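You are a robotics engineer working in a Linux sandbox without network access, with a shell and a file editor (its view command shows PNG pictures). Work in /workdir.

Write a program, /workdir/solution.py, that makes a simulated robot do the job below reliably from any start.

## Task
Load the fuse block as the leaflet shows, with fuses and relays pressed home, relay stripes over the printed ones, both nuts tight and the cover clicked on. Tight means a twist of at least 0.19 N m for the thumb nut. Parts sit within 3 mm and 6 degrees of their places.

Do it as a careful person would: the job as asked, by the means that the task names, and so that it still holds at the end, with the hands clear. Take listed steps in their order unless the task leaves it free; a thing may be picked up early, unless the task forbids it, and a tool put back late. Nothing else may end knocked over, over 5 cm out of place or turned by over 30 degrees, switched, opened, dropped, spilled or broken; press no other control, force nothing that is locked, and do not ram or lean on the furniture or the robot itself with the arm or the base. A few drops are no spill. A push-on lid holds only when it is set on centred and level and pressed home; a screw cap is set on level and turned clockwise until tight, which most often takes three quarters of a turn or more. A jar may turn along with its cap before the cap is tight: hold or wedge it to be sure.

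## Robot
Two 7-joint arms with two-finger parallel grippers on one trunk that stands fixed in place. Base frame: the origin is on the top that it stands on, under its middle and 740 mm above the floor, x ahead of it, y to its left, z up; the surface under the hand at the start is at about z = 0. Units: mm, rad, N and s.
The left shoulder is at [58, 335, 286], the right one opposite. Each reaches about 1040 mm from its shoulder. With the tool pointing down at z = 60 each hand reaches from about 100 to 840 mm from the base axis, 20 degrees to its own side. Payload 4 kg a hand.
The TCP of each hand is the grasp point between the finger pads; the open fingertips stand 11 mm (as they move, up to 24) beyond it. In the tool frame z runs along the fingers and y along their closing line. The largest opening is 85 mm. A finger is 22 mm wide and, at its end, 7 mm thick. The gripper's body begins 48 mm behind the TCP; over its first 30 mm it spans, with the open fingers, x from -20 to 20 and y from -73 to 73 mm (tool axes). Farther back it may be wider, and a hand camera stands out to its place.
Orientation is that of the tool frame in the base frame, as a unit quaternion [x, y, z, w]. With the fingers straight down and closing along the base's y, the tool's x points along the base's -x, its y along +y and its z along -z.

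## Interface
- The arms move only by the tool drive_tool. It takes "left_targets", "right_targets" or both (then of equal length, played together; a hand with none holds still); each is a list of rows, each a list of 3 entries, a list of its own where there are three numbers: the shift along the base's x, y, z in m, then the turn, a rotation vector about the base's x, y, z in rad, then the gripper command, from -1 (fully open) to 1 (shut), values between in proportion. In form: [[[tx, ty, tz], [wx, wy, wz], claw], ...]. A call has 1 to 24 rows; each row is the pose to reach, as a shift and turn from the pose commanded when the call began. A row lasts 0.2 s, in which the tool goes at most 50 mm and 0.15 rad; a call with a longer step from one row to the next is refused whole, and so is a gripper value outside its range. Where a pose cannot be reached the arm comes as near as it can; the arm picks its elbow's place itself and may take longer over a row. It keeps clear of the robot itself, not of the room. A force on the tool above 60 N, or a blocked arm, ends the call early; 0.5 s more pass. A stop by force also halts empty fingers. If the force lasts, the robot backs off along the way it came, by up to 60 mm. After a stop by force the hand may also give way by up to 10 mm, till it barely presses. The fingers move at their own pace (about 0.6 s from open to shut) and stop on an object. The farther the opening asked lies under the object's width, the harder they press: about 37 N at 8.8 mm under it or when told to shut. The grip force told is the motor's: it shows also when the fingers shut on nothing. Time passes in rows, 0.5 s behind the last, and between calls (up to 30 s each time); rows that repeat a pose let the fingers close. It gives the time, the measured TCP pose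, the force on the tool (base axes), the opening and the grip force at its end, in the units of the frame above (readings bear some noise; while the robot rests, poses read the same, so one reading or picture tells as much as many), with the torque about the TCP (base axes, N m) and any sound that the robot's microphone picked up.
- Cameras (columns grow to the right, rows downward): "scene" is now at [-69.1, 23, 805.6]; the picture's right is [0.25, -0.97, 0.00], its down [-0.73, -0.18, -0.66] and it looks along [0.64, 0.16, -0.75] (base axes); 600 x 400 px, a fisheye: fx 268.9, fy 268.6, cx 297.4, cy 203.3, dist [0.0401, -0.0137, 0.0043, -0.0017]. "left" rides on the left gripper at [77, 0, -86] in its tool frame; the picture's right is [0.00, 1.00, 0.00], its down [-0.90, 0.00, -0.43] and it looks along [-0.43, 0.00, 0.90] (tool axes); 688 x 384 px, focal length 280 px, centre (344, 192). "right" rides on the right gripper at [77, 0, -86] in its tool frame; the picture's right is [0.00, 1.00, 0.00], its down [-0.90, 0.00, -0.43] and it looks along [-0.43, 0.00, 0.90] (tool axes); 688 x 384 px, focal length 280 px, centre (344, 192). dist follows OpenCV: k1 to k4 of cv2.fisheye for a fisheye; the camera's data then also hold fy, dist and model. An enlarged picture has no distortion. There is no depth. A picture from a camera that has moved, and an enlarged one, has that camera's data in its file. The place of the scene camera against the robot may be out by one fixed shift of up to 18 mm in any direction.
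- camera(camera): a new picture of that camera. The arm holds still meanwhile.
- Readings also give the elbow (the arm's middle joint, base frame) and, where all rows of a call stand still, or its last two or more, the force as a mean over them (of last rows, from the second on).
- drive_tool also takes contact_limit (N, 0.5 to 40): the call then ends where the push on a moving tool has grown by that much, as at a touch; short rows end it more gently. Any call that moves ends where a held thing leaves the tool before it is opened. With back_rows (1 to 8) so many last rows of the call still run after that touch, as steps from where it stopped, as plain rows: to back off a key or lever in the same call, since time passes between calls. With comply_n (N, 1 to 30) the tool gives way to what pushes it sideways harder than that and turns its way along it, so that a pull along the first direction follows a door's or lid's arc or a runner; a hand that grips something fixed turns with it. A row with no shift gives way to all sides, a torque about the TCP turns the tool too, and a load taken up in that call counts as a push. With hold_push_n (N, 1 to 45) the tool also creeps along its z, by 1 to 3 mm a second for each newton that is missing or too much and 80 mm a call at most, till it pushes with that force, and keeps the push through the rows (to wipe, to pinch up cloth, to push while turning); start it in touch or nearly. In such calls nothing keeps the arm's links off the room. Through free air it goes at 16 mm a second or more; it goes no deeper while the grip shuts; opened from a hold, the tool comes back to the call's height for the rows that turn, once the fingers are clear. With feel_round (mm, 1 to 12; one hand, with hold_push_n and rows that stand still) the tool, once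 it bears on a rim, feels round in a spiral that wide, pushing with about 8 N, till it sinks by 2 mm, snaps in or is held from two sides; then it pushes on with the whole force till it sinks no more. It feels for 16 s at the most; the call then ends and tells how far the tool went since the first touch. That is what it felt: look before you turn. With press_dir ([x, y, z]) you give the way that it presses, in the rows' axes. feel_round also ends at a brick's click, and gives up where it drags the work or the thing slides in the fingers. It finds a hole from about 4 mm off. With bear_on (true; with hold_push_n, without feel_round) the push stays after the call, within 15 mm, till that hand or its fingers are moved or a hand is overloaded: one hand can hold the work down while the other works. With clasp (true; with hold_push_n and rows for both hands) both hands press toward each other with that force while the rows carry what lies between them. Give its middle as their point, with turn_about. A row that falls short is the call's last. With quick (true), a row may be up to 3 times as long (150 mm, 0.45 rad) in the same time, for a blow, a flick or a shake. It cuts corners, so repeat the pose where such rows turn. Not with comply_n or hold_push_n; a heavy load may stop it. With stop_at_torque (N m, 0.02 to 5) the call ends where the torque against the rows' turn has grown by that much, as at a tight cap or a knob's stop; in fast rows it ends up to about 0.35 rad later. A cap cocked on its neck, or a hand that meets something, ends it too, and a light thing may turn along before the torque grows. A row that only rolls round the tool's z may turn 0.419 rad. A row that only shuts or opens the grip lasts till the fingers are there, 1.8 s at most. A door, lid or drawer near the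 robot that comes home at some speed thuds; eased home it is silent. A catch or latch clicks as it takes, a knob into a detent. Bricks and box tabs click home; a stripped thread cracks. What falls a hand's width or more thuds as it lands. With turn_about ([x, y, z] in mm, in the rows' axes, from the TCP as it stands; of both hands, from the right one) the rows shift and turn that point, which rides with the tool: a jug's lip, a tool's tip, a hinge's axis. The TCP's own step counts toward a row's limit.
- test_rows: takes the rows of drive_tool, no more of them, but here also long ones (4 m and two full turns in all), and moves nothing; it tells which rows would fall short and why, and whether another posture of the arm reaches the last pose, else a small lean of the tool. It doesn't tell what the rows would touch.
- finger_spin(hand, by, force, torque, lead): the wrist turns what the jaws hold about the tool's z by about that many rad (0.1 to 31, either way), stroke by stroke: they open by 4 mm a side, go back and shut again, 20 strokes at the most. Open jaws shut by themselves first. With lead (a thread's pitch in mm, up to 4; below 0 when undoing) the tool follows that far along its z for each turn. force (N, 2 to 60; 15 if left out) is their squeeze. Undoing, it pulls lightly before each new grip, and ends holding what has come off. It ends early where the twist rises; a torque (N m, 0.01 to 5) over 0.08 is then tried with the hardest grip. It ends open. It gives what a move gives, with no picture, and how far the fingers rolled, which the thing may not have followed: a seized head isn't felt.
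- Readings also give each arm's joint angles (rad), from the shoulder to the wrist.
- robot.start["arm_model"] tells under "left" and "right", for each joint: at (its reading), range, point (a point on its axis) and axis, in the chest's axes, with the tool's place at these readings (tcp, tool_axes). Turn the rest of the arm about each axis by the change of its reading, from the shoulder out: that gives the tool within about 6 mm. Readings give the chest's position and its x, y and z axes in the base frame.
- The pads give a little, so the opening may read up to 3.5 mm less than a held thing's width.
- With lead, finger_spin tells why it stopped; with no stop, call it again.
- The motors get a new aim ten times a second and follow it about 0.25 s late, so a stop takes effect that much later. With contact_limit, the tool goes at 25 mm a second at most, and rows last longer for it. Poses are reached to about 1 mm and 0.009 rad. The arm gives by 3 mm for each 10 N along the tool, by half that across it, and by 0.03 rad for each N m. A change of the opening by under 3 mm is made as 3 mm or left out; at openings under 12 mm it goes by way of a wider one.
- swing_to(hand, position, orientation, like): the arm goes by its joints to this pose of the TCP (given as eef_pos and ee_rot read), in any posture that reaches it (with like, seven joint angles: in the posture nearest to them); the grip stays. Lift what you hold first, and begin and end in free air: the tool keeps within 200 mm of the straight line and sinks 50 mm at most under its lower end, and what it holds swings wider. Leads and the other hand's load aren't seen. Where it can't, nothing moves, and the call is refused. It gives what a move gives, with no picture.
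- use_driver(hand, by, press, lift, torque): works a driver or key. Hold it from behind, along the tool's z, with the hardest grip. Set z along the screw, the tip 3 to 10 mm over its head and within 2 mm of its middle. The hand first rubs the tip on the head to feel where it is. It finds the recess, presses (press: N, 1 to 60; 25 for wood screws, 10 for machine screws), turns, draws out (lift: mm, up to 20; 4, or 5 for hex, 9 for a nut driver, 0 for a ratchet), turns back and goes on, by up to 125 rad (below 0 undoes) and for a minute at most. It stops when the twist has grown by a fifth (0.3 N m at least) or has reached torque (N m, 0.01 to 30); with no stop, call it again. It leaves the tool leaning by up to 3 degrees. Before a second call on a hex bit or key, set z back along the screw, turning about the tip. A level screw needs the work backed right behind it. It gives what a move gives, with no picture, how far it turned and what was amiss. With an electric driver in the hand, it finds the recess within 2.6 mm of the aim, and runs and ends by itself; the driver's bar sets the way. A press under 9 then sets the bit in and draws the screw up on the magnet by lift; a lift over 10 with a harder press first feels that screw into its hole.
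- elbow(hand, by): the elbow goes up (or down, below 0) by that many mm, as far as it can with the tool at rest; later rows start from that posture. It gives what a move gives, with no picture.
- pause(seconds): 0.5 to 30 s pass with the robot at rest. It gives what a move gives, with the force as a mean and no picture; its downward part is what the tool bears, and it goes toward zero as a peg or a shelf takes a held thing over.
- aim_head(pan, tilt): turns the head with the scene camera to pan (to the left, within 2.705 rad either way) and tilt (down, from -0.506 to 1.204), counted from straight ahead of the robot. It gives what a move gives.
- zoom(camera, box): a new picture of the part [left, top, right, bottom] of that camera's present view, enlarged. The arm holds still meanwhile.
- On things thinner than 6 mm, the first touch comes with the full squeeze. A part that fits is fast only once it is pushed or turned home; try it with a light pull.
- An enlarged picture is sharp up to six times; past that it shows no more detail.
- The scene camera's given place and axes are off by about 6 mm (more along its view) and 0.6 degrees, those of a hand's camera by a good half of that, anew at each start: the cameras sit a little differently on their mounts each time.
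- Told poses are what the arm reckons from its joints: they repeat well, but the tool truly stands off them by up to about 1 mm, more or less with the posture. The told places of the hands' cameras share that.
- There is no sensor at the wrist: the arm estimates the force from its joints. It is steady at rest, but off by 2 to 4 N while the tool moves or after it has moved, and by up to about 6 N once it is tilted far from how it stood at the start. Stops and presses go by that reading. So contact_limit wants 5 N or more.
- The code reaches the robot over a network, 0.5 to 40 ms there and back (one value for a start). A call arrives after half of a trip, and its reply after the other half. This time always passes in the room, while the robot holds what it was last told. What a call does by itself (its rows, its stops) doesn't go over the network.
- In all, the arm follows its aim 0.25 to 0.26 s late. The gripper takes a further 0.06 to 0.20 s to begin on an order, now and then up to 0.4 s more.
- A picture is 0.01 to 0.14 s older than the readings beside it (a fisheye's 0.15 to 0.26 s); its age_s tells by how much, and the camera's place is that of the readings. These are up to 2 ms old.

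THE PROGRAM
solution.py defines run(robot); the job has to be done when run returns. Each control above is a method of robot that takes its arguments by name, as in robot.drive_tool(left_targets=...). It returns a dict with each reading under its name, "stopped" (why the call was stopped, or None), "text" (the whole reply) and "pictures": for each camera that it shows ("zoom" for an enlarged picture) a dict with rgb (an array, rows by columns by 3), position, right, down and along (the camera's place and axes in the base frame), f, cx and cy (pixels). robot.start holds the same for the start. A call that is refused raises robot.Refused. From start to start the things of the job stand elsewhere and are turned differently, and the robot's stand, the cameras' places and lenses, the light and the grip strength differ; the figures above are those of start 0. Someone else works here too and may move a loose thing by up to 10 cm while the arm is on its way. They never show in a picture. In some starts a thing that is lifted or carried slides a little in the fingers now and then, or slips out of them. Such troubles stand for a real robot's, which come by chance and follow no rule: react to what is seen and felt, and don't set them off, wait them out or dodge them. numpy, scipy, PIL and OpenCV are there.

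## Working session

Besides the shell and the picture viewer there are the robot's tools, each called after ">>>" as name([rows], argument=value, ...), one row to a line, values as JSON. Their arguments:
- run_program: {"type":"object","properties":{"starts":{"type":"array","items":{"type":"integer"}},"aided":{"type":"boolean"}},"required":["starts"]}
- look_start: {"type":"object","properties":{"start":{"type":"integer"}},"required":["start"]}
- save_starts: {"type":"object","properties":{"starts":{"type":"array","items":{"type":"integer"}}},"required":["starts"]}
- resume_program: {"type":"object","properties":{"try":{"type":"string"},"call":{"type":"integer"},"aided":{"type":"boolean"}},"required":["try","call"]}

Start 0 reads:
time_s: 0.0
left_eef_pos: [494.6, 226.7, 289.6]
left_ee_rot: [-0.003, 1.0, -0.003, -0.002]
left_ft_force: [0.0, 0.0, 0.0]
left_moment: [0.0, 0.0, 0.0]
left_opening: 85.1
left_finger_force: 0.1
left_joint angles: [-0.401, 0.541, -1.037, 1.461, 0.461, 1.401, 2.489]
left_elbow: [252.0, 421.0, 649.1]
right_eef_pos: [435.1, -148.2, 244.2]
right_ee_rot: [0.0, 1.0, -0.001, 0.0]
right_ft_force: [0.0, 0.0, 0.0]
right_moment: [0.0, 0.0, 0.0]
right_opening: 85.1
right_finger_force: 0.1
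right_joint angles: [-0.021, 0.394, -0.658, 1.669, 0.26, 1.168, 2.44]
right_elbow: [218.1, -339.9, 676.0]
chest position: [0.1, -0.1, 285.9]
chest axes: [[1.0, 0.0, 0.0], [0.0, 1.0, 0.0], [0.0, 0.0, 1.0]]
head pan, tilt: [0.248, 0.852]
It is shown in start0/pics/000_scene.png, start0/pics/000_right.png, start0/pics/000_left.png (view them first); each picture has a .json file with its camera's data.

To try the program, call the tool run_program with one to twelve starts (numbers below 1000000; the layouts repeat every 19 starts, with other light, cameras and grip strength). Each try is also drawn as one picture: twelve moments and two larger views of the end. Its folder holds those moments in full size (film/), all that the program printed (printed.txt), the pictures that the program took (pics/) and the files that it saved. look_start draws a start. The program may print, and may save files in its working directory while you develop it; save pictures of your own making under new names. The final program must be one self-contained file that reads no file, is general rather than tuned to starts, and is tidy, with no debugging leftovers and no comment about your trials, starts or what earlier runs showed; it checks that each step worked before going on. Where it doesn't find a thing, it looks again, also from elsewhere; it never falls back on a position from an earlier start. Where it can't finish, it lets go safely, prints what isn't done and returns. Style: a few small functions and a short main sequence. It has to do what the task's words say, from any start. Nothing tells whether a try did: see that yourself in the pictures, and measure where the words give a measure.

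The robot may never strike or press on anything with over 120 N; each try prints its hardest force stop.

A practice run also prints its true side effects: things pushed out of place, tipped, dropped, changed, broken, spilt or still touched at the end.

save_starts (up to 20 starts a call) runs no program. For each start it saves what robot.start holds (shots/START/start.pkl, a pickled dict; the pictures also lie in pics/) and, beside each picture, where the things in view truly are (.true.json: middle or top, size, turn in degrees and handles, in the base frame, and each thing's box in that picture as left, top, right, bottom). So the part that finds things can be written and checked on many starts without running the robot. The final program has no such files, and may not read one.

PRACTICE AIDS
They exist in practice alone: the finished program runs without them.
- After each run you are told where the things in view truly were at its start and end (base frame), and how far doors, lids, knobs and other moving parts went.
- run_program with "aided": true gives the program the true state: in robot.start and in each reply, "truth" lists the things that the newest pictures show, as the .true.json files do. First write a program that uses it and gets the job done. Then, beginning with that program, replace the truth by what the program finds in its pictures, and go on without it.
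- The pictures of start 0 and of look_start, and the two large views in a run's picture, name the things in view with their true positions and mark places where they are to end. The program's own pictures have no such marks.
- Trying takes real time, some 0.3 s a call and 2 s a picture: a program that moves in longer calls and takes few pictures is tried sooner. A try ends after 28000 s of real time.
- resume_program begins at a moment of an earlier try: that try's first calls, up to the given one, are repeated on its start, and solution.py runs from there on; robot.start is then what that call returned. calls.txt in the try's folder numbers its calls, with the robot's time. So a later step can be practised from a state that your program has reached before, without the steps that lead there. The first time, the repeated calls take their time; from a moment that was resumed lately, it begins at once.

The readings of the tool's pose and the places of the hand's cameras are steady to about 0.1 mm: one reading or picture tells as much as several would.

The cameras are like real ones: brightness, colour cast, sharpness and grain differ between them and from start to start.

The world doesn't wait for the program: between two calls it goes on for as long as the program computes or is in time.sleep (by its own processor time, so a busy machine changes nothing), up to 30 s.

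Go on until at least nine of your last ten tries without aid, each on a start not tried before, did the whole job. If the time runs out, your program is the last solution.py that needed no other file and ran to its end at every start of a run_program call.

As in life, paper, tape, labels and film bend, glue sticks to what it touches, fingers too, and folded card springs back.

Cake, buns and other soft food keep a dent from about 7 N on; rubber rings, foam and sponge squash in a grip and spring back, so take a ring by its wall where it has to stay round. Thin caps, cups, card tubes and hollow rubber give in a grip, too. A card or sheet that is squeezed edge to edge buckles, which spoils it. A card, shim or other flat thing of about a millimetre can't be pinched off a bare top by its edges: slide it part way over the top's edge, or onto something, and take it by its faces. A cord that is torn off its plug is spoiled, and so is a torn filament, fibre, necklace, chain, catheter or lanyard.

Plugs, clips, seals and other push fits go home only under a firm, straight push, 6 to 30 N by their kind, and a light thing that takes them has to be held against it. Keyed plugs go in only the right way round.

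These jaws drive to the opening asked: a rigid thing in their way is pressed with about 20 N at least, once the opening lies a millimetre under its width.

```bash
cd /workdir; ls -laR . | head -50; cat start0/pics/*.json; nproc; free -g; python3 -c "import cv2, scipy, numpy; print(cv2.__version__, scipy.__version__, numpy.__version__)"
```

```text
.:
total 16
drwxr-xr-x  4 agent agent 4096 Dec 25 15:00 .
drwxr-xr-x 22 root  root  4096 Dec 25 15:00 ..
drwxr-xr-x  2 agent agent 4096 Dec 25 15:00 pics
drwxr-xr-x  3 agent agent 4096 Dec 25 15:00 start0

./pics:
total 8
drwxr-xr-x 2 agent agent 4096 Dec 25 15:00 .
drwxr-xr-x 4 agent agent 4096 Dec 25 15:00 ..

./start0:
total 12
drwxr-xr-x 3 agent agent 4096 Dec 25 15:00 .
drwxr-xr-x 4 agent agent 4096 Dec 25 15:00 ..
drwxr-xr-x 2 agent agent 4096 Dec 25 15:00 pics

./start0/pics:
total 1184
drwxr-xr-x 2 agent agent   4096 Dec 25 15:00 .
drwxr-xr-x 3 agent agent   4096 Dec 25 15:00 ..
-rw-r--r-- 1 agent agent    194 Jan  1  1970 000_left.json
-rw-r--r-- 1 agent agent 407597 Jan  1  1970 000_left.png
-rw-r--r-- 1 agent agent    194 Jan  1  1970 000_right.json
-rw-r--r-- 1 agent agent 379298 Jan  1  1970 000_right.png
-rw-r--r-- 1 agent agent    271 Jan  1  1970 000_scene.json
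-rw-r--r-- 1 agent agent 398572 Jan  1  1970 000_scene.png
{"position": [418.4, 225.3, 376.5], "right": [-0.0039, 1.0, -0.0066], "down": [0.9042, 0.0063, 0.4271], "along": [0.4272, -0.0043, -0.9042], "f": 280.1, "cx": 344.0, "cy": 192.0, "age_s": 0.079}{"position": [359.1, -147.2, 328.8], "right": [-0.0003, 1.0, -0.0034], "down": [0.9029, 0.0018, 0.4299], "along": [0.4299, -0.003, -0.9029], "f": 280.1, "cx": 344.0, "cy": 192.0, "age_s": 0.093}{"position": [-69.1, 23.0, 805.6], "right": [0.2452, -0.9695, 0.0], "down": [-0.7291, -0.1844, -0.6591], "along": [0.6389, 0.1616, -0.7521], "f": 268.9, "cx": 297.4, "cy": 203.3, "fy": 268.6, "dist": [0.0401, -0.0137, 0.0043, -0.0017], "model": "fisheye", "age_s": 0.164}2
               total        used        free      shared  buff/cache   available
Mem:               3           0           3           0           0           3
Swap:              0           0           0
4.12.0 1.16.1 2.3.5
```

View /workdir/start0/pics/000_scene.png

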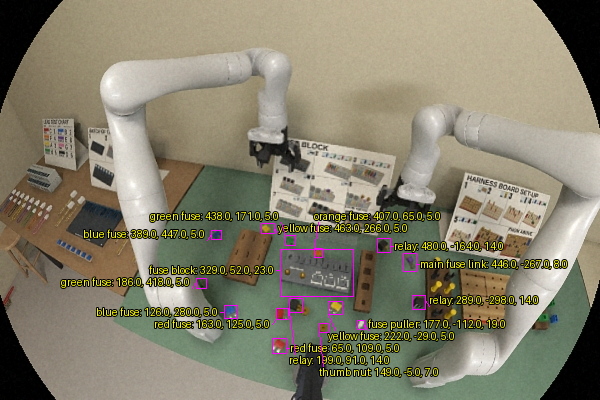

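View /workdir/start0/pics/000_right.png

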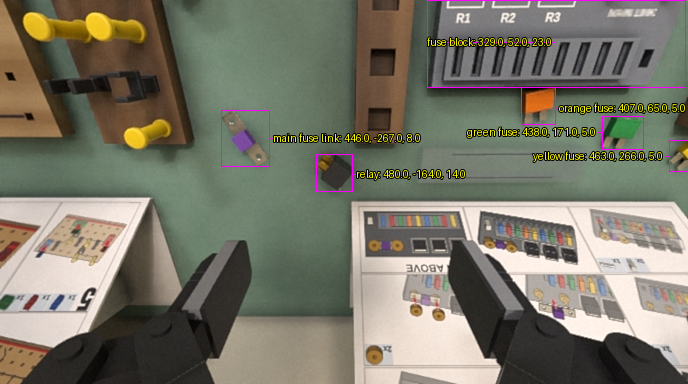

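View /workdir/start0/pics/000_left.png

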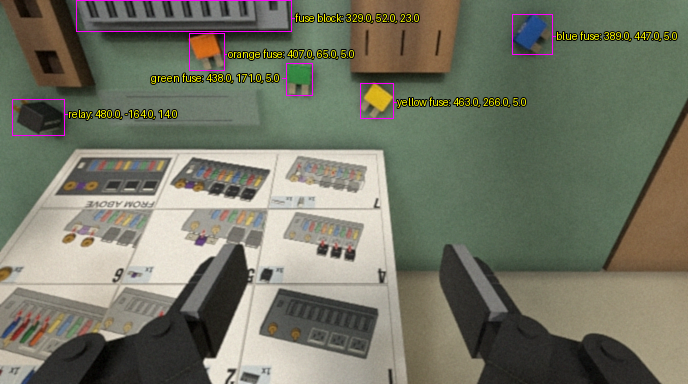

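>>> save_starts(starts=[0,1,2,3,4,5,6,7,8,9,10,11,12,13,14,15,16,17,18])

```text
shots/0: start.pkl, pics/000_scene.true.json, pics/000_right.true.json, pics/000_left.true.json
shots/1: start.pkl, pics/000_scene.true.json, pics/000_right.true.json, pics/000_left.true.json
shots/2: start.pkl, pics/000_scene.true.json, pics/000_right.true.json, pics/000_left.true.json
shots/3: start.pkl, pics/000_scene.true.json, pics/000_right.true.json, pics/000_left.true.json
shots/4: start.pkl, pics/000_scene.true.json, pics/000_right.true.json, pics/000_left.true.json
shots/5: start.pkl, pics/000_scene.true.json, pics/000_right.true.json, pics/000_left.true.json
shots/6: start.pkl, pics/000_scene.true.json, pics/000_right.true.json, pics/000_left.true.json
shots/7: start.pkl, pics/000_scene.true.json, pics/000_right.true.json, pics/000_left.true.json
shots/8: start.pkl, pics/000_scene.true.json, pics/000_right.true.json, pics/000_left.true.json
shots/9: start.pkl, pics/000_scene.true.json, pics/000_right.true.json, pics/000_left.true.json
shots/10: start.pkl, pics/000_scene.true.json, pics/000_right.true.json, pics/000_left.true.json
shots/11: start.pkl, pics/000_scene.true.json, pics/000_right.true.json, pics/000_left.true.json
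shots/12: start.pkl, pics/000_scene.true.json, pics/000_right.true.json, pics/000_left.true.json
shots/13: start.pkl, pics/000_scene.true.json, pics/000_right.true.json, pics/000_left.true.json
shots/14: start.pkl, pics/000_scene.true.json, pics/000_right.true.json, pics/000_left.true.json
shots/15: start.pkl, pics/000_scene.true.json, pics/000_right.true.json, pics/000_left.true.json
shots/16: start.pkl, pics/000_scene.true.json, pics/000_right.true.json, pics/000_left.true.json
shots/17: start.pkl, pics/000_scene.true.json, pics/000_right.true.json, pics/000_left.true.json
shots/18: start.pkl, pics/000_scene.true.json, pics/000_right.true.json, pics/000_left.true.json
```

>>> look_start(start=1)

```text
time_s: 0.0
left_eef_pos: [410.5, 207.8, 325.0]
left_ee_rot: [-0.001, 1.0, 0.0, 0.0]
left_ft_force: [0.0, 0.0, 0.0]
left_moment: [0.0, 0.0, 0.0]
left_opening: 85.1
left_finger_force: 0.1
left_joint angles: [-0.339, 0.241, -0.846, 1.613, 0.183, 1.372, 2.611]
left_elbow: [147.1, 368.8, 695.9]
right_eef_pos: [480.3, -254.2, 329.9]
right_ee_rot: [0.0, 1.0, 0.0, 0.0]
right_ft_force: [0.0, 0.0, 0.0]
right_moment: [0.0, 0.0, 0.0]
right_opening: 85.1
right_finger_force: 0.0
right_joint angles: [-0.548, 0.527, -1.208, 1.426, 0.49, 1.518, 2.506]
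right_elbow: [231.0, -446.0, 653.0]
chest position: [0.1, -0.2, 285.8]
chest axes: [[1.0, 0.0004, 0.0], [-0.0004, 1.0, 0.0], [0.0, 0.0, 1.0]]
head pan, tilt: [0.422, 0.974]
pictures: runs/002_start1/pics/000_scene.png, runs/002_start1/pics/000_right.png, runs/002_start1/pics/000_left.png
```

```bash
cd /workdir; ls shots/0 shots/0/pics; python3 - <<'E'
import json,pickle
for c in ['scene','right','left']:
    print(c); 
    d=json.load(open(f'shots/0/pics/000_{c}.true.json'))
    for t in (d if isinstance(d,list) else d.items()): print('  ',t)
s=pickle.load(open('shots/0/start.pkl','rb'))
for k,v in s.items():
    if k!='pictures': print(k, v)
print({k:{a:(b.shape if a=='rgb' else b) for a,b in v.items()} for k,v in s['pictures'].items()})
E
```

```text
shots/0:
pics
start.pkl

shots/0/pics:
000_left.json
000_left.png
000_left.true.json
000_right.json
000_right.png
000_right.true.json
000_scene.json
000_scene.png
000_scene.true.json
scene
   ('time_s', 0.0)
   ('things', [{'name': 'fuse block', 'centre': [329.0, 52.0, 23.0], 'size': [224.0, 112.0, 45.0], 'yaw': 91.0, 'tilt': 0, 'foot_top_z': [0.0, 45.0], 'box': [280, 249, 353, 296]}, {'name': 'main fuse link', 'centre': [446.0, -267.0, 8.0], 'size': [68.0, 18.0, 15.0], 'yaw': 30.0, 'tilt': 0, 'foot_top_z': [0.0, 15.0], 'box': [403, 253, 416, 271]}, {'name': 'fuse puller', 'centre': [177.0, -112.0, 19.0], 'size': [12.0, 18.0, 38.0], 'yaw': 72.0, 'tilt': 0, 'foot_top_z': [0.0, 38.0], 'box': [357, 320, 364, 329]}, {'name': 'yellow fuse', 'centre': [222.0, -29.0, 5.0], 'size': [9.0, 30.0, 35.0], 'yaw': 156.0, 'tilt': 89, 'foot_top_z': [0.0, 9.0], 'box': [328, 301, 342, 314]}, {'name': 'red fuse', 'centre': [65.0, 109.0, 5.0], 'size': [9.0, 30.0, 35.0], 'yaw': 162.0, 'tilt': 89, 'foot_top_z': [0.0, 9.0], 'box': [272, 338, 286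, 353]}, {'name': 'green fuse', 'centre': [186.0, 418.0, 5.0], 'size': [9.0, 30.0, 35.0], 'yaw': -39.0, 'tilt': 89, 'foot_top_z': [0.0, 9.0], 'box': [196, 278, 206, 288]}, {'name': 'blue fuse', 'centre': [389.0, 447.0, 5.0], 'size': [9.0, 30.0, 35.0], 'yaw': 63.0, 'tilt': 89, 'foot_top_z': [0.0, 9.0], 'box': [211, 230, 221, 239]}, {'name': 'yellow fuse', 'centre': [463.0, 266.0, 5.0], 'size': [9.0, 30.0, 35.0], 'yaw': -34.0, 'tilt': 89, 'foot_top_z': [0.0, 9.0], 'box': [261, 223, 274, 233]}, {'name': 'orange fuse', 'centre': [407.0, 65.0, 5.0], 'size': [9.0, 30.0, 35.0], 'yaw': 13.0, 'tilt': 89, 'foot_top_z': [0.0, 9.0], 'box': [314, 248, 322, 257]}, {'name': 'green fuse', 'centre': [438.0, 171.0, 5.0], 'size': [9.0, 30.0, 35.0], 'yaw': -6.0, 'tilt': 89, 'foot_top_z': [0.0, 9.0], 'box': [285, 235, 295, 245]}, {'name': 'red fuse', 'centre': [163.0, 125.0, 5.0], 'size': [9.0, 30.0, 35.0], 'yaw': -83.0, 'tilt': 89, 'foot_top_z': [0.0, 9.0], 'box': [276, 308, 288, 319]}, {'name': 'blue fuse', 'centre': [126.0, 280.0, 5.0], 'size': [9.0, 30.0, 35.0], 'yaw': 42.0, 'tilt': 89, 'foot_top_z': [0.0, 9.0], 'box': [224, 305, 237, 318]}, {'name': 'relay', 'centre': [289.0, -298.0, 14.0], 'size': [28.0, 28.0, 38.0], 'yaw': -2.0, 'tilt': 90, 'foot_top_z': [0.0, 28.0], 'box': [412, 295, 425, 309]}, {'name': 'relay', 'centre': [480.0, -164.0, 14.0], 'size': [28.0, 28.0, 38.0], 'yaw': -128.0, 'tilt': 90, 'foot_top_z': [0.0, 28.0], 'box': [377, 238, 390, 252]}, {'name': 'relay', 'centre': [199.0, 91.0, 14.0], 'size': [28.0, 28.0, 38.0], 'yaw': -101.0, 'tilt': 90, 'foot_top_z': [0.0, 28.0], 'box': [289, 298, 302, 312]}, {'name': 'thumb nut', 'centre': [149.0, -5.0, 7.0], 'size': [26.0, 26.0, 14.0], 'yaw': 159.0, 'tilt': 0, 'foot_top_z': [0.0, 14.0], 'box': [319, 323, 328, 332]}])
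right
   ('time_s', 0.0)
   ('things', [{'name': 'fuse block', 'centre': [329.0, 52.0, 23.0], 'size': [224.0, 112.0, 45.0], 'yaw': 91.0, 'tilt': 0, 'foot_top_z': [0.0, 45.0], 'box': [427, 0, 685, 87]}, {'name': 'main fuse link', 'centre': [446.0, -267.0, 8.0], 'size': [68.0, 18.0, 15.0], 'yaw': 30.0, 'tilt': 0, 'foot_top_z': [0.0, 15.0], 'box': [221, 110, 269, 166]}, {'name': 'fuse puller', 'centre': [177.0, -112.0, 19.0], 'size': [12.0, 18.0, 38.0], 'yaw': 72.0, 'tilt': 0, 'foot_top_z': [0.0, 38.0]}, {'name': 'yellow fuse', 'centre': [222.0, -29.0, 5.0], 'size': [9.0, 30.0, 35.0], 'yaw': 156.0, 'tilt': 89, 'foot_top_z': [0.0, 9.0]}, {'name': 'red fuse', 'centre': [65.0, 109.0, 5.0], 'size': [9.0, 30.0, 35.0], 'yaw': 162.0, 'tilt': 89, 'foot_top_z': [0.0, 9.0]}, {'name': 'green fuse', 'centre': [186.0, 418.0, 5.0], 'size': [9.0, 30.0, 35.0], 'yaw': -39.0, 'tilt': 89, 'foot_top_z': [0.0, 9.0]}, {'name': 'blue fuse', 'centre': [389.0, 447.0, 5.0], 'size': [9.0, 30.0, 35.0], 'yaw': 63.0, 'tilt': 89, 'foot_top_z': [0.0, 9.0]}, {'name': 'yellow fuse', 'centre': [463.0, 266.0, 5.0], 'size': [9.0, 30.0, 35.0], 'yaw': -34.0, 'tilt': 89, 'foot_top_z': [0.0, 9.0], 'box': [669, 140, 688, 171]}, {'name': 'orange fuse', 'centre': [407.0, 65.0, 5.0], 'size': [9.0, 30.0, 35.0], 'yaw': 13.0, 'tilt': 89, 'foot_top_z': [0.0, 9.0], 'box': [521, 87, 555, 124]}, {'name': 'green fuse', 'centre': [438.0, 171.0, 5.0], 'size': [9.0, 30.0, 35.0], 'yaw': -6.0, 'tilt': 89, 'foot_top_z': [0.0, 9.0], 'box': [602, 116, 643, 149]}, {'name': 'red fuse', 'centre': [163.0, 125.0, 5.0], 'size': [9.0, 30.0, 35.0], 'yaw': -83.0, 'tilt': 89, 'foot_top_z': [0.0, 9.0]}, {'name': 'blue fuse', 'centre': [126.0, 280.0, 5.0], 'size': [9.0, 30.0, 35.0], 'yaw': 42.0, 'tilt': 89, 'foot_top_z': [0.0, 9.0]}, {'name': 'relay',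 'centre': [289.0, -298.0, 14.0], 'size': [28.0, 28.0, 38.0], 'yaw': -2.0, 'tilt': 90, 'foot_top_z': [0.0, 28.0]}, {'name': 'relay', 'centre': [480.0, -164.0, 14.0], 'size': [28.0, 28.0, 38.0], 'yaw': -128.0, 'tilt': 90, 'foot_top_z': [0.0, 28.0], 'box': [316, 154, 352, 191]}, {'name': 'relay', 'centre': [199.0, 91.0, 14.0], 'size': [28.0, 28.0, 38.0], 'yaw': -101.0, 'tilt': 90, 'foot_top_z': [0.0, 28.0]}, {'name': 'thumb nut', 'centre': [149.0, -5.0, 7.0], 'size': [26.0, 26.0, 14.0], 'yaw': 159.0, 'tilt': 0, 'foot_top_z': [0.0, 14.0]}])
left
   ('time_s', 0.0)
   ('things', [{'name': 'fuse block', 'centre': [329.0, 52.0, 23.0], 'size': [224.0, 112.0, 45.0], 'yaw': 91.0, 'tilt': 0, 'foot_top_z': [0.0, 45.0], 'box': [76, 0, 291, 31]}, {'name': 'main fuse link', 'centre': [446.0, -267.0, 8.0], 'size': [68.0, 18.0, 15.0], 'yaw': 30.0, 'tilt': 0, 'foot_top_z': [0.0, 15.0]}, {'name': 'fuse puller', 'centre': [177.0, -112.0, 19.0], 'size': [12.0, 18.0, 38.0], 'yaw': 72.0, 'tilt': 0, 'foot_top_z': [0.0, 38.0]}, {'name': 'yellow fuse', 'centre': [222.0, -29.0, 5.0], 'size': [9.0, 30.0, 35.0], 'yaw': 156.0, 'tilt': 89, 'foot_top_z': [0.0, 9.0]}, {'name': 'red fuse', 'centre': [65.0, 109.0, 5.0], 'size': [9.0, 30.0, 35.0], 'yaw': 162.0, 'tilt': 89, 'foot_top_z': [0.0, 9.0]}, {'name': 'green fuse', 'centre': [186.0, 418.0, 5.0], 'size': [9.0, 30.0, 35.0], 'yaw': -39.0, 'tilt': 89, 'foot_top_z': [0.0, 9.0]}, {'name': 'blue fuse', 'centre': [389.0, 447.0, 5.0], 'size': [9.0, 30.0, 35.0], 'yaw': 63.0, 'tilt': 89, 'foot_top_z': [0.0, 9.0], 'box': [512, 14, 552, 54]}, {'name': 'yellow fuse', 'centre': [463.0, 266.0, 5.0], 'size': [9.0, 30.0, 35.0], 'yaw': -34.0, 'tilt': 89, 'foot_top_z': [0.0, 9.0], 'box': [360, 83, 393, 118]}, {'name': 'orange fuse', 'centre': [407.0, 65.0, 5.0], 'size':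 [9.0, 30.0, 35.0], 'yaw': 13.0, 'tilt': 89, 'foot_top_z': [0.0, 9.0], 'box': [189, 33, 224, 70]}, {'name': 'green fuse', 'centre': [438.0, 171.0, 5.0], 'size': [9.0, 30.0, 35.0], 'yaw': -6.0, 'tilt': 89, 'foot_top_z': [0.0, 9.0], 'box': [286, 63, 312, 95]}, {'name': 'red fuse', 'centre': [163.0, 125.0, 5.0], 'size': [9.0, 30.0, 35.0], 'yaw': -83.0, 'tilt': 89, 'foot_top_z': [0.0, 9.0]}, {'name': 'blue fuse', 'centre': [126.0, 280.0, 5.0], 'size': [9.0, 30.0, 35.0], 'yaw': 42.0, 'tilt': 89, 'foot_top_z': [0.0, 9.0]}, {'name': 'relay', 'centre': [289.0, -298.0, 14.0], 'size': [28.0, 28.0, 38.0], 'yaw': -2.0, 'tilt': 90, 'foot_top_z': [0.0, 28.0]}, {'name': 'relay', 'centre': [480.0, -164.0, 14.0], 'size': [28.0, 28.0, 38.0], 'yaw': -128.0, 'tilt': 90, 'foot_top_z': [0.0, 28.0], 'box': [12, 99, 64, 135]}, {'name': 'relay', 'centre': [199.0, 91.0, 14.0], 'size': [28.0, 28.0, 38.0], 'yaw': -101.0, 'tilt': 90, 'foot_top_z': [0.0, 28.0]}, {'name': 'thumb nut', 'centre': [149.0, -5.0, 7.0], 'size': [26.0, 26.0, 14.0], 'yaw': 159.0, 'tilt': 0, 'foot_top_z': [0.0, 14.0]}])
stopped None
text time_s: 0.0
left_eef_pos: [494.6, 226.7, 289.6]
left_ee_rot: [-0.003, 1.0, -0.003, -0.002]
left_ft_force: [0.0, 0.0, 0.0]
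left_moment: [0.0, 0.0, 0.0]
left_opening: 85.1
left_finger_force: 0.1
left_joint angles: [-0.401, 0.541, -1.037, 1.461, 0.461, 1.401, 2.489]
left_elbow: [252.0, 421.0, 649.1]
right_eef_pos: [435.1, -148.2, 244.2]
right_ee_rot: [0.0, 1.0, -0.001, 0.0]
right_ft_force: [0.0, 0.0, 0.0]
right_moment: [0.0, 0.0, 0.0]
right_opening: 85.1
right_finger_force: 0.1
right_joint angles: [-0.021, 0.394, -0.658, 1.669, 0.26, 1.168, 2.44]
right_elbow: [218.1, -339.9, 676.0]
chest position: [0.1, -0.1, 285.9]
chest axes: [[1.0, 0.0, 0.0], [0.0, 1.0, 0.0], [0.0, 0.0, 1.0]]
head pan, tilt: [0.248, 0.852]
time_s 0.0
left_eef_pos [494.6, 226.7, 289.6]
left_ee_rot [-0.003, 1.0, -0.003, -0.002]
left_ft_force [0.0, 0.0, 0.0]
left_moment [0.0, 0.0, 0.0]
left_opening 85.1
left_finger_force 0.1
left_joint angles [-0.401, 0.541, -1.037, 1.461, 0.461, 1.401, 2.489]
left_elbow [252.0, 421.0, 649.1]
right_eef_pos [435.1, -148.2, 244.2]
right_ee_rot [0.0, 1.0, -0.001, 0.0]
right_ft_force [0.0, 0.0, 0.0]
right_moment [0.0, 0.0, 0.0]
right_opening 85.1
right_finger_force 0.1
right_joint angles [-0.021, 0.394, -0.658, 1.669, 0.26, 1.168, 2.44]
right_elbow [218.1, -339.9, 676.0]
chest position [0.1, -0.1, 285.9]
chest axes [[1.0, 0.0, 0.0], [0.0, 1.0, 0.0], [0.0, 0.0, 1.0]]
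head pan, tilt [0.248, 0.852]
arm_model {'left': {'at': [-0.40073, 0.5414, -1.03603, 1.46154, 0.46112, 1.40202, 2.48832], 'range': [[-3.05433, 3.05433], [-2.19911, 2.19911], [-3.05433, 3.05433], [0.03491, 2.53073], [-3.05433, 3.05433], [-2.04204, 2.04204], [-3.05433, 3.05433]], 'point': [[60.0, 330.0, -128.3], [57.9, 334.9, 0.0], [155.3, 383.1, 180.3], [252.0, 420.6, 363.4], [412.6, 291.5, 331.3], [495.7, 228.2, 313.6], [495.1, 227.3, 146.1]], 'axis': [[0.0, 0.0, -1.0], [-0.3901, 0.9208, 0.0], [0.4745, 0.201, 0.857], [0.4801, 0.7569, -0.4434], [0.7851, -0.5962, -0.1677], [0.604, 0.7969, -0.0053], [-0.003, -0.0044, -1.0]], 'slides': [False, False, False, False, False, False, False], 'tcp': [494.6, 226.7, 4.1], 'tool_axes': [[-1.0, -0.0047, 0.003], [-0.0047, 1.0, -0.0044], [-0.003, -0.0044, -1.0]]}, 'right': {'at': [-0.02059, 0.39479, -0.65747, 1.66871, 0.25936, 1.1671, 2.4398], 'range': [[-3.05433, 3.05433], [-2.19911, 2.19911], [-3.05433, 3.05433], [0.03491, 2.53073], [-3.05433, 3.05433], [-2.04204, 2.04204], [-3.05433, 3.05433]], 'point': [[60.0, -330.0, -128.3], [59.9, -335.4, 0.0], [140.6, -343.4, 194.2], [218.0, -339.9, 389.9], [360.9, -211.0, 309.5], [435.1, -148.0, 267.8], [435.0, -148.0, 100.4]], 'axis': [[0.0, 0.0, 1.0], [0.0205, 0.9998, 0.0], [-0.3845, 0.0079, -0.9231], [-0.5477, 0.803, 0.235], [-0.7019, -0.5939, 0.3932], [-0.6462, 0.7632, -0.0009], [-0.0002, 0.0009, 1.0]], 'slides': [False, False, False, False, False, False, False], 'tcp': [435.1, -148.2, -41.7], 'tool_axes': [[-1.0, -0.0007, -0.0002], [-0.0007, 1.0, -0.0009], [0.0002, -0.0009, -1.0]]}}
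{'scene': {'position': array([-69.1,  23. , 805.6]), 'right': array([ 0.2452, -0.9695,  0.    ]), 'down': array([-0.7291, -0.1844, -0.6591]), 'along': array([ 0.6389,  0.1616, -0.7521]), 'f': 268.9, 'cx': 297.4, 'cy': 203.3, 'fy': 268.6, 'dist': array([ 0.0401, -0.0137,  0.0043, -0.0017]), 'model': 'fisheye', 'age_s': 0.164, 'rgb': (400, 600, 3)}, 'right': {'position': array([ 359.1, -147.2,  328.8]), 'right': array([-3.0e-04,  1.0e+00, -3.4e-03]), 'down': array([0.9029, 0.0018, 0.4299]), 'along': array([ 0.4299, -0.003 , -0.9029]), 'f': 280.1, 'cx': 344.0, 'cy': 192.0, 'age_s': 0.093, 'rgb': (384, 688, 3)}, 'left': {'position': array([418.4, 225.3, 376.5]), 'right': array([-0.0039,  1.    , -0.0066]), 'down': array([0.9042, 0.0063, 0.4271]), 'along': array([ 0.4272, -0.0043, -0.9042]), 'f': 280.1, 'cx': 344.0, 'cy': 192.0, 'age_s': 0.079, 'rgb': (384, 688, 3)}}
```

View /workdir/runs/002_start1/pics/000_scene.png

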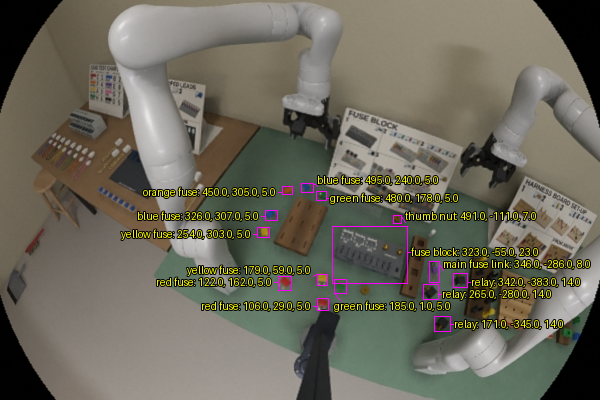

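```bash
cd /workdir; cat > solution.py <<'E'
import numpy as np
def run(robot):
    r=robot.zoom(camera="scene", box=[255,125,420,245])
    print(r["text"]); print({k:(v if k!='rgb' else v.shape) for k,v in r["pictures"]["zoom"].items()})
    r=robot.zoom(camera="scene", box=[210,215,390,335])
    r=robot.zoom(camera="left", box=[0,140,400,384])
    r=robot.zoom(camera="right", box=[350,195,580,325])
    r=robot.zoom(camera="right", box=[420,0,688,150])
    print(r["text"]); print({k:(v if k!='rgb' else v.shape) for k,v in r["pictures"]["zoom"].items()})
    print([a for a in dir(robot)])
E
```

```text
(no output)
```

>>> run_program(starts=[0], aided=true)

```text
start 0: the program ran to its end; ended at 0 s after 5 calls; force stops 0; side effects: none; picture: runs/003_start0/film.png
truly, at the start (base frame, mm): fuse block middle [329.0, 52.0, 23.0], turned 91.0 degrees; main fuse link middle [446.0, -267.0, 8.0], turned 30.0 degrees; fuse puller middle [177.0, -112.0, 19.0], turned 72.0 degrees; yellow fuse middle [222.0, -29.0, 5.0], turned 156.0 degrees; red fuse middle [65.0, 109.0, 5.0], turned 162.0 degrees; green fuse middle [186.0, 418.0, 5.0], turned -39.0 degrees; blue fuse middle [389.0, 447.0, 5.0], turned 63.0 degrees; yellow fuse middle [463.0, 266.0, 5.0], turned -34.0 degrees; orange fuse middle [407.0, 65.0, 5.0], turned 13.0 degrees; green fuse middle [438.0, 171.0, 5.0], turned -6.0 degrees; red fuse middle [163.0, 125.0, 5.0], turned -83.0 degrees; blue fuse middle [126.0, 280.0, 5.0], turned 42.0 degrees; relay middle [289.0, -298.0, 14.0], turned -2.0 degrees; relay middle [480.0, -164.0, 14.0], turned -128.0 degrees; relay middle [199.0, 91.0, 14.0], turned -101.0 degrees; thumb nut middle [149.0, -5.0, 7.0], turned 159.0 degrees
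truly, at the end (base frame, mm): fuse block middle [329.0, 52.0, 23.0], turned 91.0 degrees; main fuse link middle [446.0, -267.0, 8.0], turned 30.0 degrees; fuse puller middle [177.0, -112.0, 19.0], turned 72.0 degrees; yellow fuse middle [222.0, -29.0, 5.0], turned 156.0 degrees; red fuse middle [65.0, 109.0, 5.0], turned 162.0 degrees; green fuse middle [186.0, 418.0, 5.0], turned -39.0 degrees; blue fuse middle [389.0, 447.0, 5.0], turned 63.0 degrees; yellow fuse middle [463.0, 266.0, 5.0], turned -34.0 degrees; orange fuse middle [407.0, 65.0, 5.0], turned 13.0 degrees; green fuse middle [438.0, 171.0, 5.0], turned -6.0 degrees; red fuse middle [163.0, 125.0, 5.0], turned -83.0 degrees; blue fuse middle [126.0, 280.0, 5.0], turned 42.0 degrees; relay middle [289.0, -298.0, 14.0], turned -2.0 degrees; relay middle [480.0, -164.0, 14.0], turned -128.0 degrees; relay middle [199.0, 91.0, 14.0], turned -101.0 degrees; thumb nut middle [149.0, -5.0, 7.0], turned 159.0 degrees
3.37 times; it has an f, cx and cy of its own
{'position': array([-69.1,  23. , 805.6]), 'right': array([ 0.2452, -0.9695,  0.    ]), 'down': array([-0.7291, -0.1844, -0.6591]), 'along': array([ 0.6389,  0.1616, -0.7521]), 'f': 905.5, 'cx': 147.2, 'cy': 369.0, 'age_s': 0.171, 'rgb': (600, 600, 3)}
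2.56 times; it has an f, cx and cy of its own
{'position': array([ 359.1, -147.2,  328.9]), 'right': array([ 0.    ,  1.    , -0.0034]), 'down': array([0.9029, 0.0014, 0.43  ]), 'along': array([ 0.43  , -0.0031, -0.9029]), 'f': 717.1, 'cx': -192.6, 'cy': 491.5, 'age_s': 0.08, 'rgb': (384, 688, 3)}
['Refused', '__class__', '__delattr__', '__dict__', '__dir__', '__doc__', '__eq__', '__firstlineno__', '__format__', '__ge__', '__getattr__', '__getattribute__', '__getstate__', '__gt__', '__hash__', '__init__', '__init_subclass__', '__le__', '__lt__', '__module__', '__ne__', '__new__', '__reduce__', '__reduce_ex__', '__repr__', '__setattr__', '__sizeof__', '__static_attributes__', '__str__', '__subclasshook__', '__weakref__', '_answer', '_n', 'start']
```

```bash
cd /workdir; ls -R runs/003_start0; cat runs/003_start0/calls.txt
```

```text
runs/003_start0:
calls.txt
film
film.png
pics
printed.txt
solution.py

runs/003_start0/film:
00_0s.png
01_0s.png
02_0s.png
03_0s.png
04_0s.png
05_0s.png
06_0s.png
07_0s.png
08_0s.png
09_0s.png
10_0s.png
11_0s.png

runs/003_start0/pics:
000_left.json
000_left.png
000_right.json
000_right.png
000_scene.json
000_scene.png
001_zoom.json
001_zoom.png
002_zoom.json
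002_zoom.png
003_zoom.json
003_zoom.png
004_zoom.json
004_zoom.png
005_zoom.json
005_zoom.png
1 0.0 s zoom
2 0.1 s zoom
3 0.1 s zoom
4 0.1 s zoom
5 0.1 s zoom
```

View /workdir/runs/003_start0/pics/001_zoom.png

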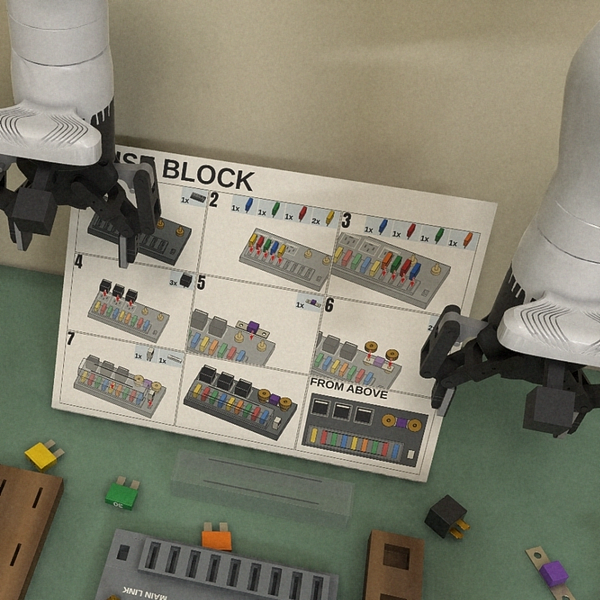

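View /workdir/runs/003_start0/pics/002_zoom.png

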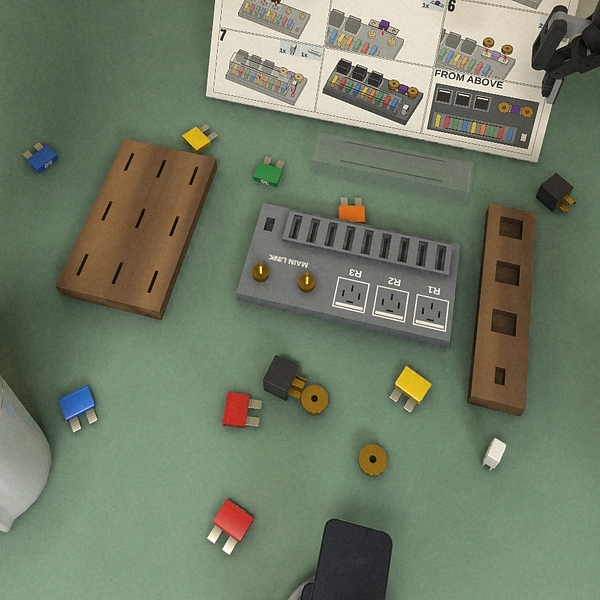

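View /workdir/runs/003_start0/pics/004_zoom.png

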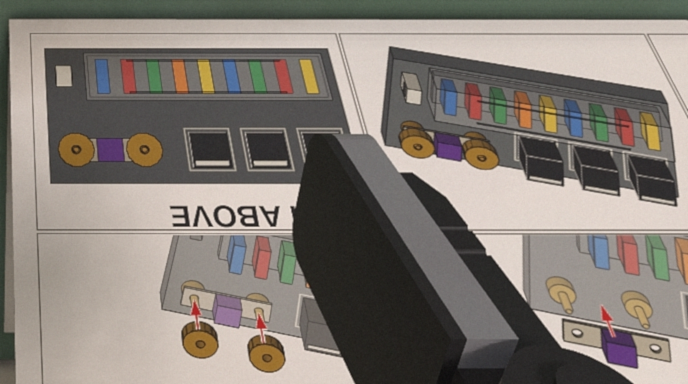

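View /workdir/runs/003_start0/film.png

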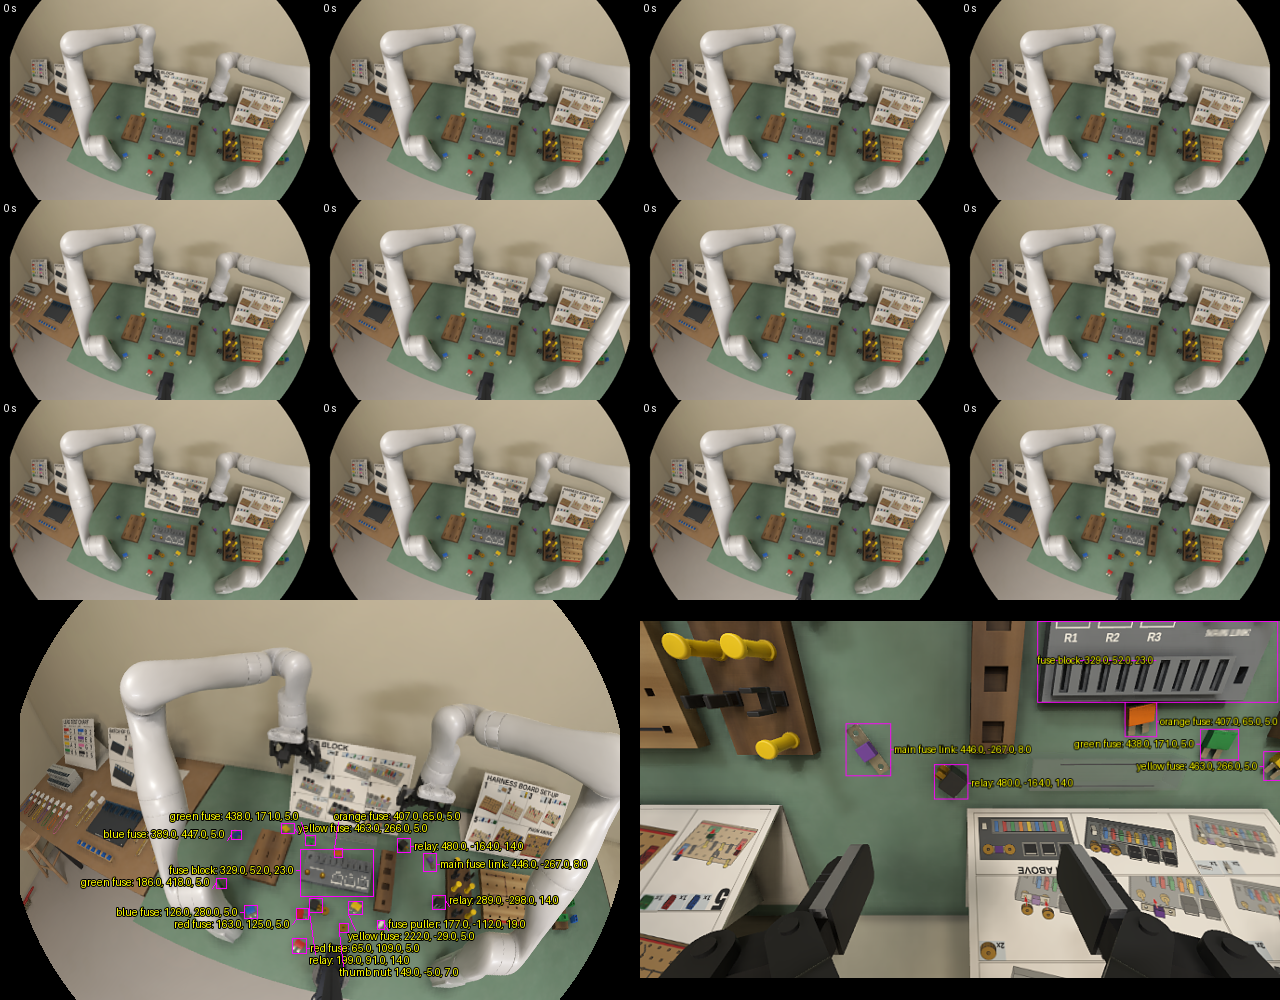

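```bash
cd /workdir; cat > solution.py <<'E'
import numpy as np
def run(robot):
    rows=lambda d,n:[[[d[0]*(i+1)/n,d[1]*(i+1)/n,d[2]*(i+1)/n],[0,0,0],-1] for i in range(n)]
    r=robot.drive_tool(left_targets=rows([-0.05,0.2,0.05],8), right_targets=rows([0,-0.2,0.1],8))
    print(r["text"]); print(r.keys()); print(r['pictures'].keys()); print(r.get('truth'))
    for b in ([262,130,412,240],[270,140,340,185],[305,145,375,190],[335,150,405,195],[265,170,335,215],[300,175,370,220],[330,180,400,230],[262,190,332,235],[298,195,368,240]):
        r=robot.zoom(camera="scene", box=b)
        print(r["text"])
E
python3 - <<'E'
from PIL import Image
ims=[Image.open(f'/workdir/shots/{i}/pics/000_scene.png') for i in range(19)]
for k in range(2):
    W=Image.new('RGB',(1800,1600))
    for j,im in enumerate(ims[k*12:k*12+12]):
        W.paste(im,((j%3)*600,(j//3)*400))
    W.save(f'/workdir/pics/all{k}.png')
E
```

```text
(no output)
```

>>> run_program(starts=[0], aided=true)

```text
start 0: the program ran to its end; ended at 2 s after 10 calls; force stops 0; side effects: none; picture: runs/004_start0/film.png
truly, at the start (base frame, mm): fuse block middle [329.0, 52.0, 23.0], turned 91.0 degrees; main fuse link middle [446.0, -267.0, 8.0], turned 30.0 degrees; fuse puller middle [177.0, -112.0, 19.0], turned 72.0 degrees; yellow fuse middle [222.0, -29.0, 5.0], turned 156.0 degrees; red fuse middle [65.0, 109.0, 5.0], turned 162.0 degrees; green fuse middle [186.0, 418.0, 5.0], turned -39.0 degrees; blue fuse middle [389.0, 447.0, 5.0], turned 63.0 degrees; yellow fuse middle [463.0, 266.0, 5.0], turned -34.0 degrees; orange fuse middle [407.0, 65.0, 5.0], turned 13.0 degrees; green fuse middle [438.0, 171.0, 5.0], turned -6.0 degrees; red fuse middle [163.0, 125.0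, 5.0], turned -83.0 degrees; blue fuse middle [126.0, 280.0, 5.0], turned 42.0 degrees; relay middle [289.0, -298.0, 14.0], turned -2.0 degrees; relay middle [480.0, -164.0, 14.0], turned -128.0 degrees; relay middle [199.0, 91.0, 14.0], turned -101.0 degrees; thumb nut middle [149.0, -5.0, 7.0], turned 159.0 degrees
truly, at the end (base frame, mm): fuse block middle [329.0, 52.0, 23.0], turned 91.0 degrees; main fuse link middle [446.0, -267.0, 8.0], turned 30.0 degrees; fuse puller middle [177.0, -112.0, 19.0], turned 72.0 degrees; yellow fuse middle [222.0, -29.0, 5.0], turned 156.0 degrees; red fuse middle [65.0, 109.0, 5.0], turned 162.0 degrees; green fuse middle [186.0, 418.0, 5.0], turned -39.0 degrees; blue fuse middle [389.0, 447.0, 5.0], turned 63.0 degrees; yellow fuse middle [463.0, 266.0, 5.0], turned -34.0 degrees; orange fuse middle [407.0, 65.0, 5.0], turned 13.0 degrees; green fuse middle [438.0, 171.0, 5.0], turned -6.0 degrees; red fuse middle [163.0, 125.0, 5.0], turned -83.0 degrees; blue fuse middle [126.0, 280.0, 5.0], turned 42.0 degrees; relay middle [289.0, -298.0, 14.0], turned -2.0 degrees; relay middle [480.0, -164.0, 14.0], turned -128.0 degrees; relay middle [199.0, 91.0, 14.0], turned -101.0 degrees; thumb nut middle [149.0, -5.0, 7.0], turned 159.0 degrees
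'size': [224.0, 112.0, 45.0], 'yaw': 91.0, 'tilt': 0, 'foot_top_z': [0.0, 45.0]}, {'name': 'main fuse link', 'centre': [446.0, -267.0, 8.0], 'size': [68.0, 18.0, 15.0], 'yaw': 30.0, 'tilt': 0, 'foot_top_z': [0.0, 15.0]}, {'name': 'fuse puller', 'centre': [177.0, -112.0, 19.0], 'size': [12.0, 18.0, 38.0], 'yaw': 72.0, 'tilt': 0, 'foot_top_z': [0.0, 38.0]}, {'name': 'yellow fuse', 'centre': [222.0, -29.0, 5.0], 'size': [9.0, 30.0, 35.0], 'yaw': 156.0, 'tilt': 89, 'foot_top_z': [0.0, 9.0]}, {'name': 'red fuse', 'centre': [65.0, 109.0, 5.0], 'size': [9.0, 30.0, 35.0], 'yaw': 162.0, 'tilt': 89, 'foot_top_z': [0.0, 9.0]}, {'name': 'green fuse', 'centre': [186.0, 418.0, 5.0], 'size': [9.0, 30.0, 35.0], 'yaw': -39.0, 'tilt': 89, 'foot_top_z': [0.0, 9.0]}, {'name': 'blue fuse', 'centre': [389.0, 447.0, 5.0], 'size': [9.0, 30.0, 35.0], 'yaw': 63.0, 'tilt': 89, 'foot_top_z': [0.0, 9.0]}, {'name': 'yellow fuse', 'centre': [463.0, 266.0, 5.0], 'size': [9.0, 30.0, 35.0], 'yaw': -34.0, 'tilt': 89, 'foot_top_z': [0.0, 9.0]}, {'name': 'orange fuse', 'centre': [407.0, 65.0, 5.0], 'size': [9.0, 30.0, 35.0], 'yaw': 13.0, 'tilt': 89, 'foot_top_z': [0.0, 9.0]}, {'name': 'green fuse', 'centre': [438.0, 171.0, 5.0], 'size': [9.0, 30.0, 35.0], 'yaw': -6.0, 'tilt': 89, 'foot_top_z': [0.0, 9.0]}, {'name': 'red fuse', 'centre': [163.0, 125.0, 5.0], 'size': [9.0, 30.0, 35.0], 'yaw': -83.0, 'tilt': 89, 'foot_top_z': [0.0, 9.0]}, {'name': 'blue fuse', 'centre': [126.0, 280.0, 5.0], 'size': [9.0, 30.0, 35.0], 'yaw': 42.0, 'tilt': 89, 'foot_top_z': [0.0, 9.0]}, {'name': 'relay', 'centre': [289.0, -298.0, 14.0], 'size': [28.0, 28.0, 38.0], 'yaw': -2.0, 'tilt': 90, 'foot_top_z': [0.0, 28.0]}, {'name': 'relay', 'centre': [480.0, -164.0, 14.0], 'size': [28.0, 28.0, 38.0], 'yaw': -128.0, 'tilt': 90, 'foot_top_z':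 [0.0, 28.0]}, {'name': 'relay', 'centre': [199.0, 91.0, 14.0], 'size': [28.0, 28.0, 38.0], 'yaw': -101.0, 'tilt': 90, 'foot_top_z': [0.0, 28.0]}, {'name': 'thumb nut', 'centre': [149.0, -5.0, 7.0], 'size': [26.0, 26.0, 14.0], 'yaw': 159.0, 'tilt': 0, 'foot_top_z': [0.0, 14.0]}]
3.74 times; it has an f, cx and cy of its own
8.32 times; it has an f, cx and cy of its own
8.21 times; it has an f, cx and cy of its own
7.83 times; it has an f, cx and cy of its own
8.32 times; it has an f, cx and cy of its own
8.32 times; it has an f, cx and cy of its own
8.03 times; it has an f, cx and cy of its own
8.32 times; it has an f, cx and cy of its own
8.32 times; it has an f, cx and cy of its own
```

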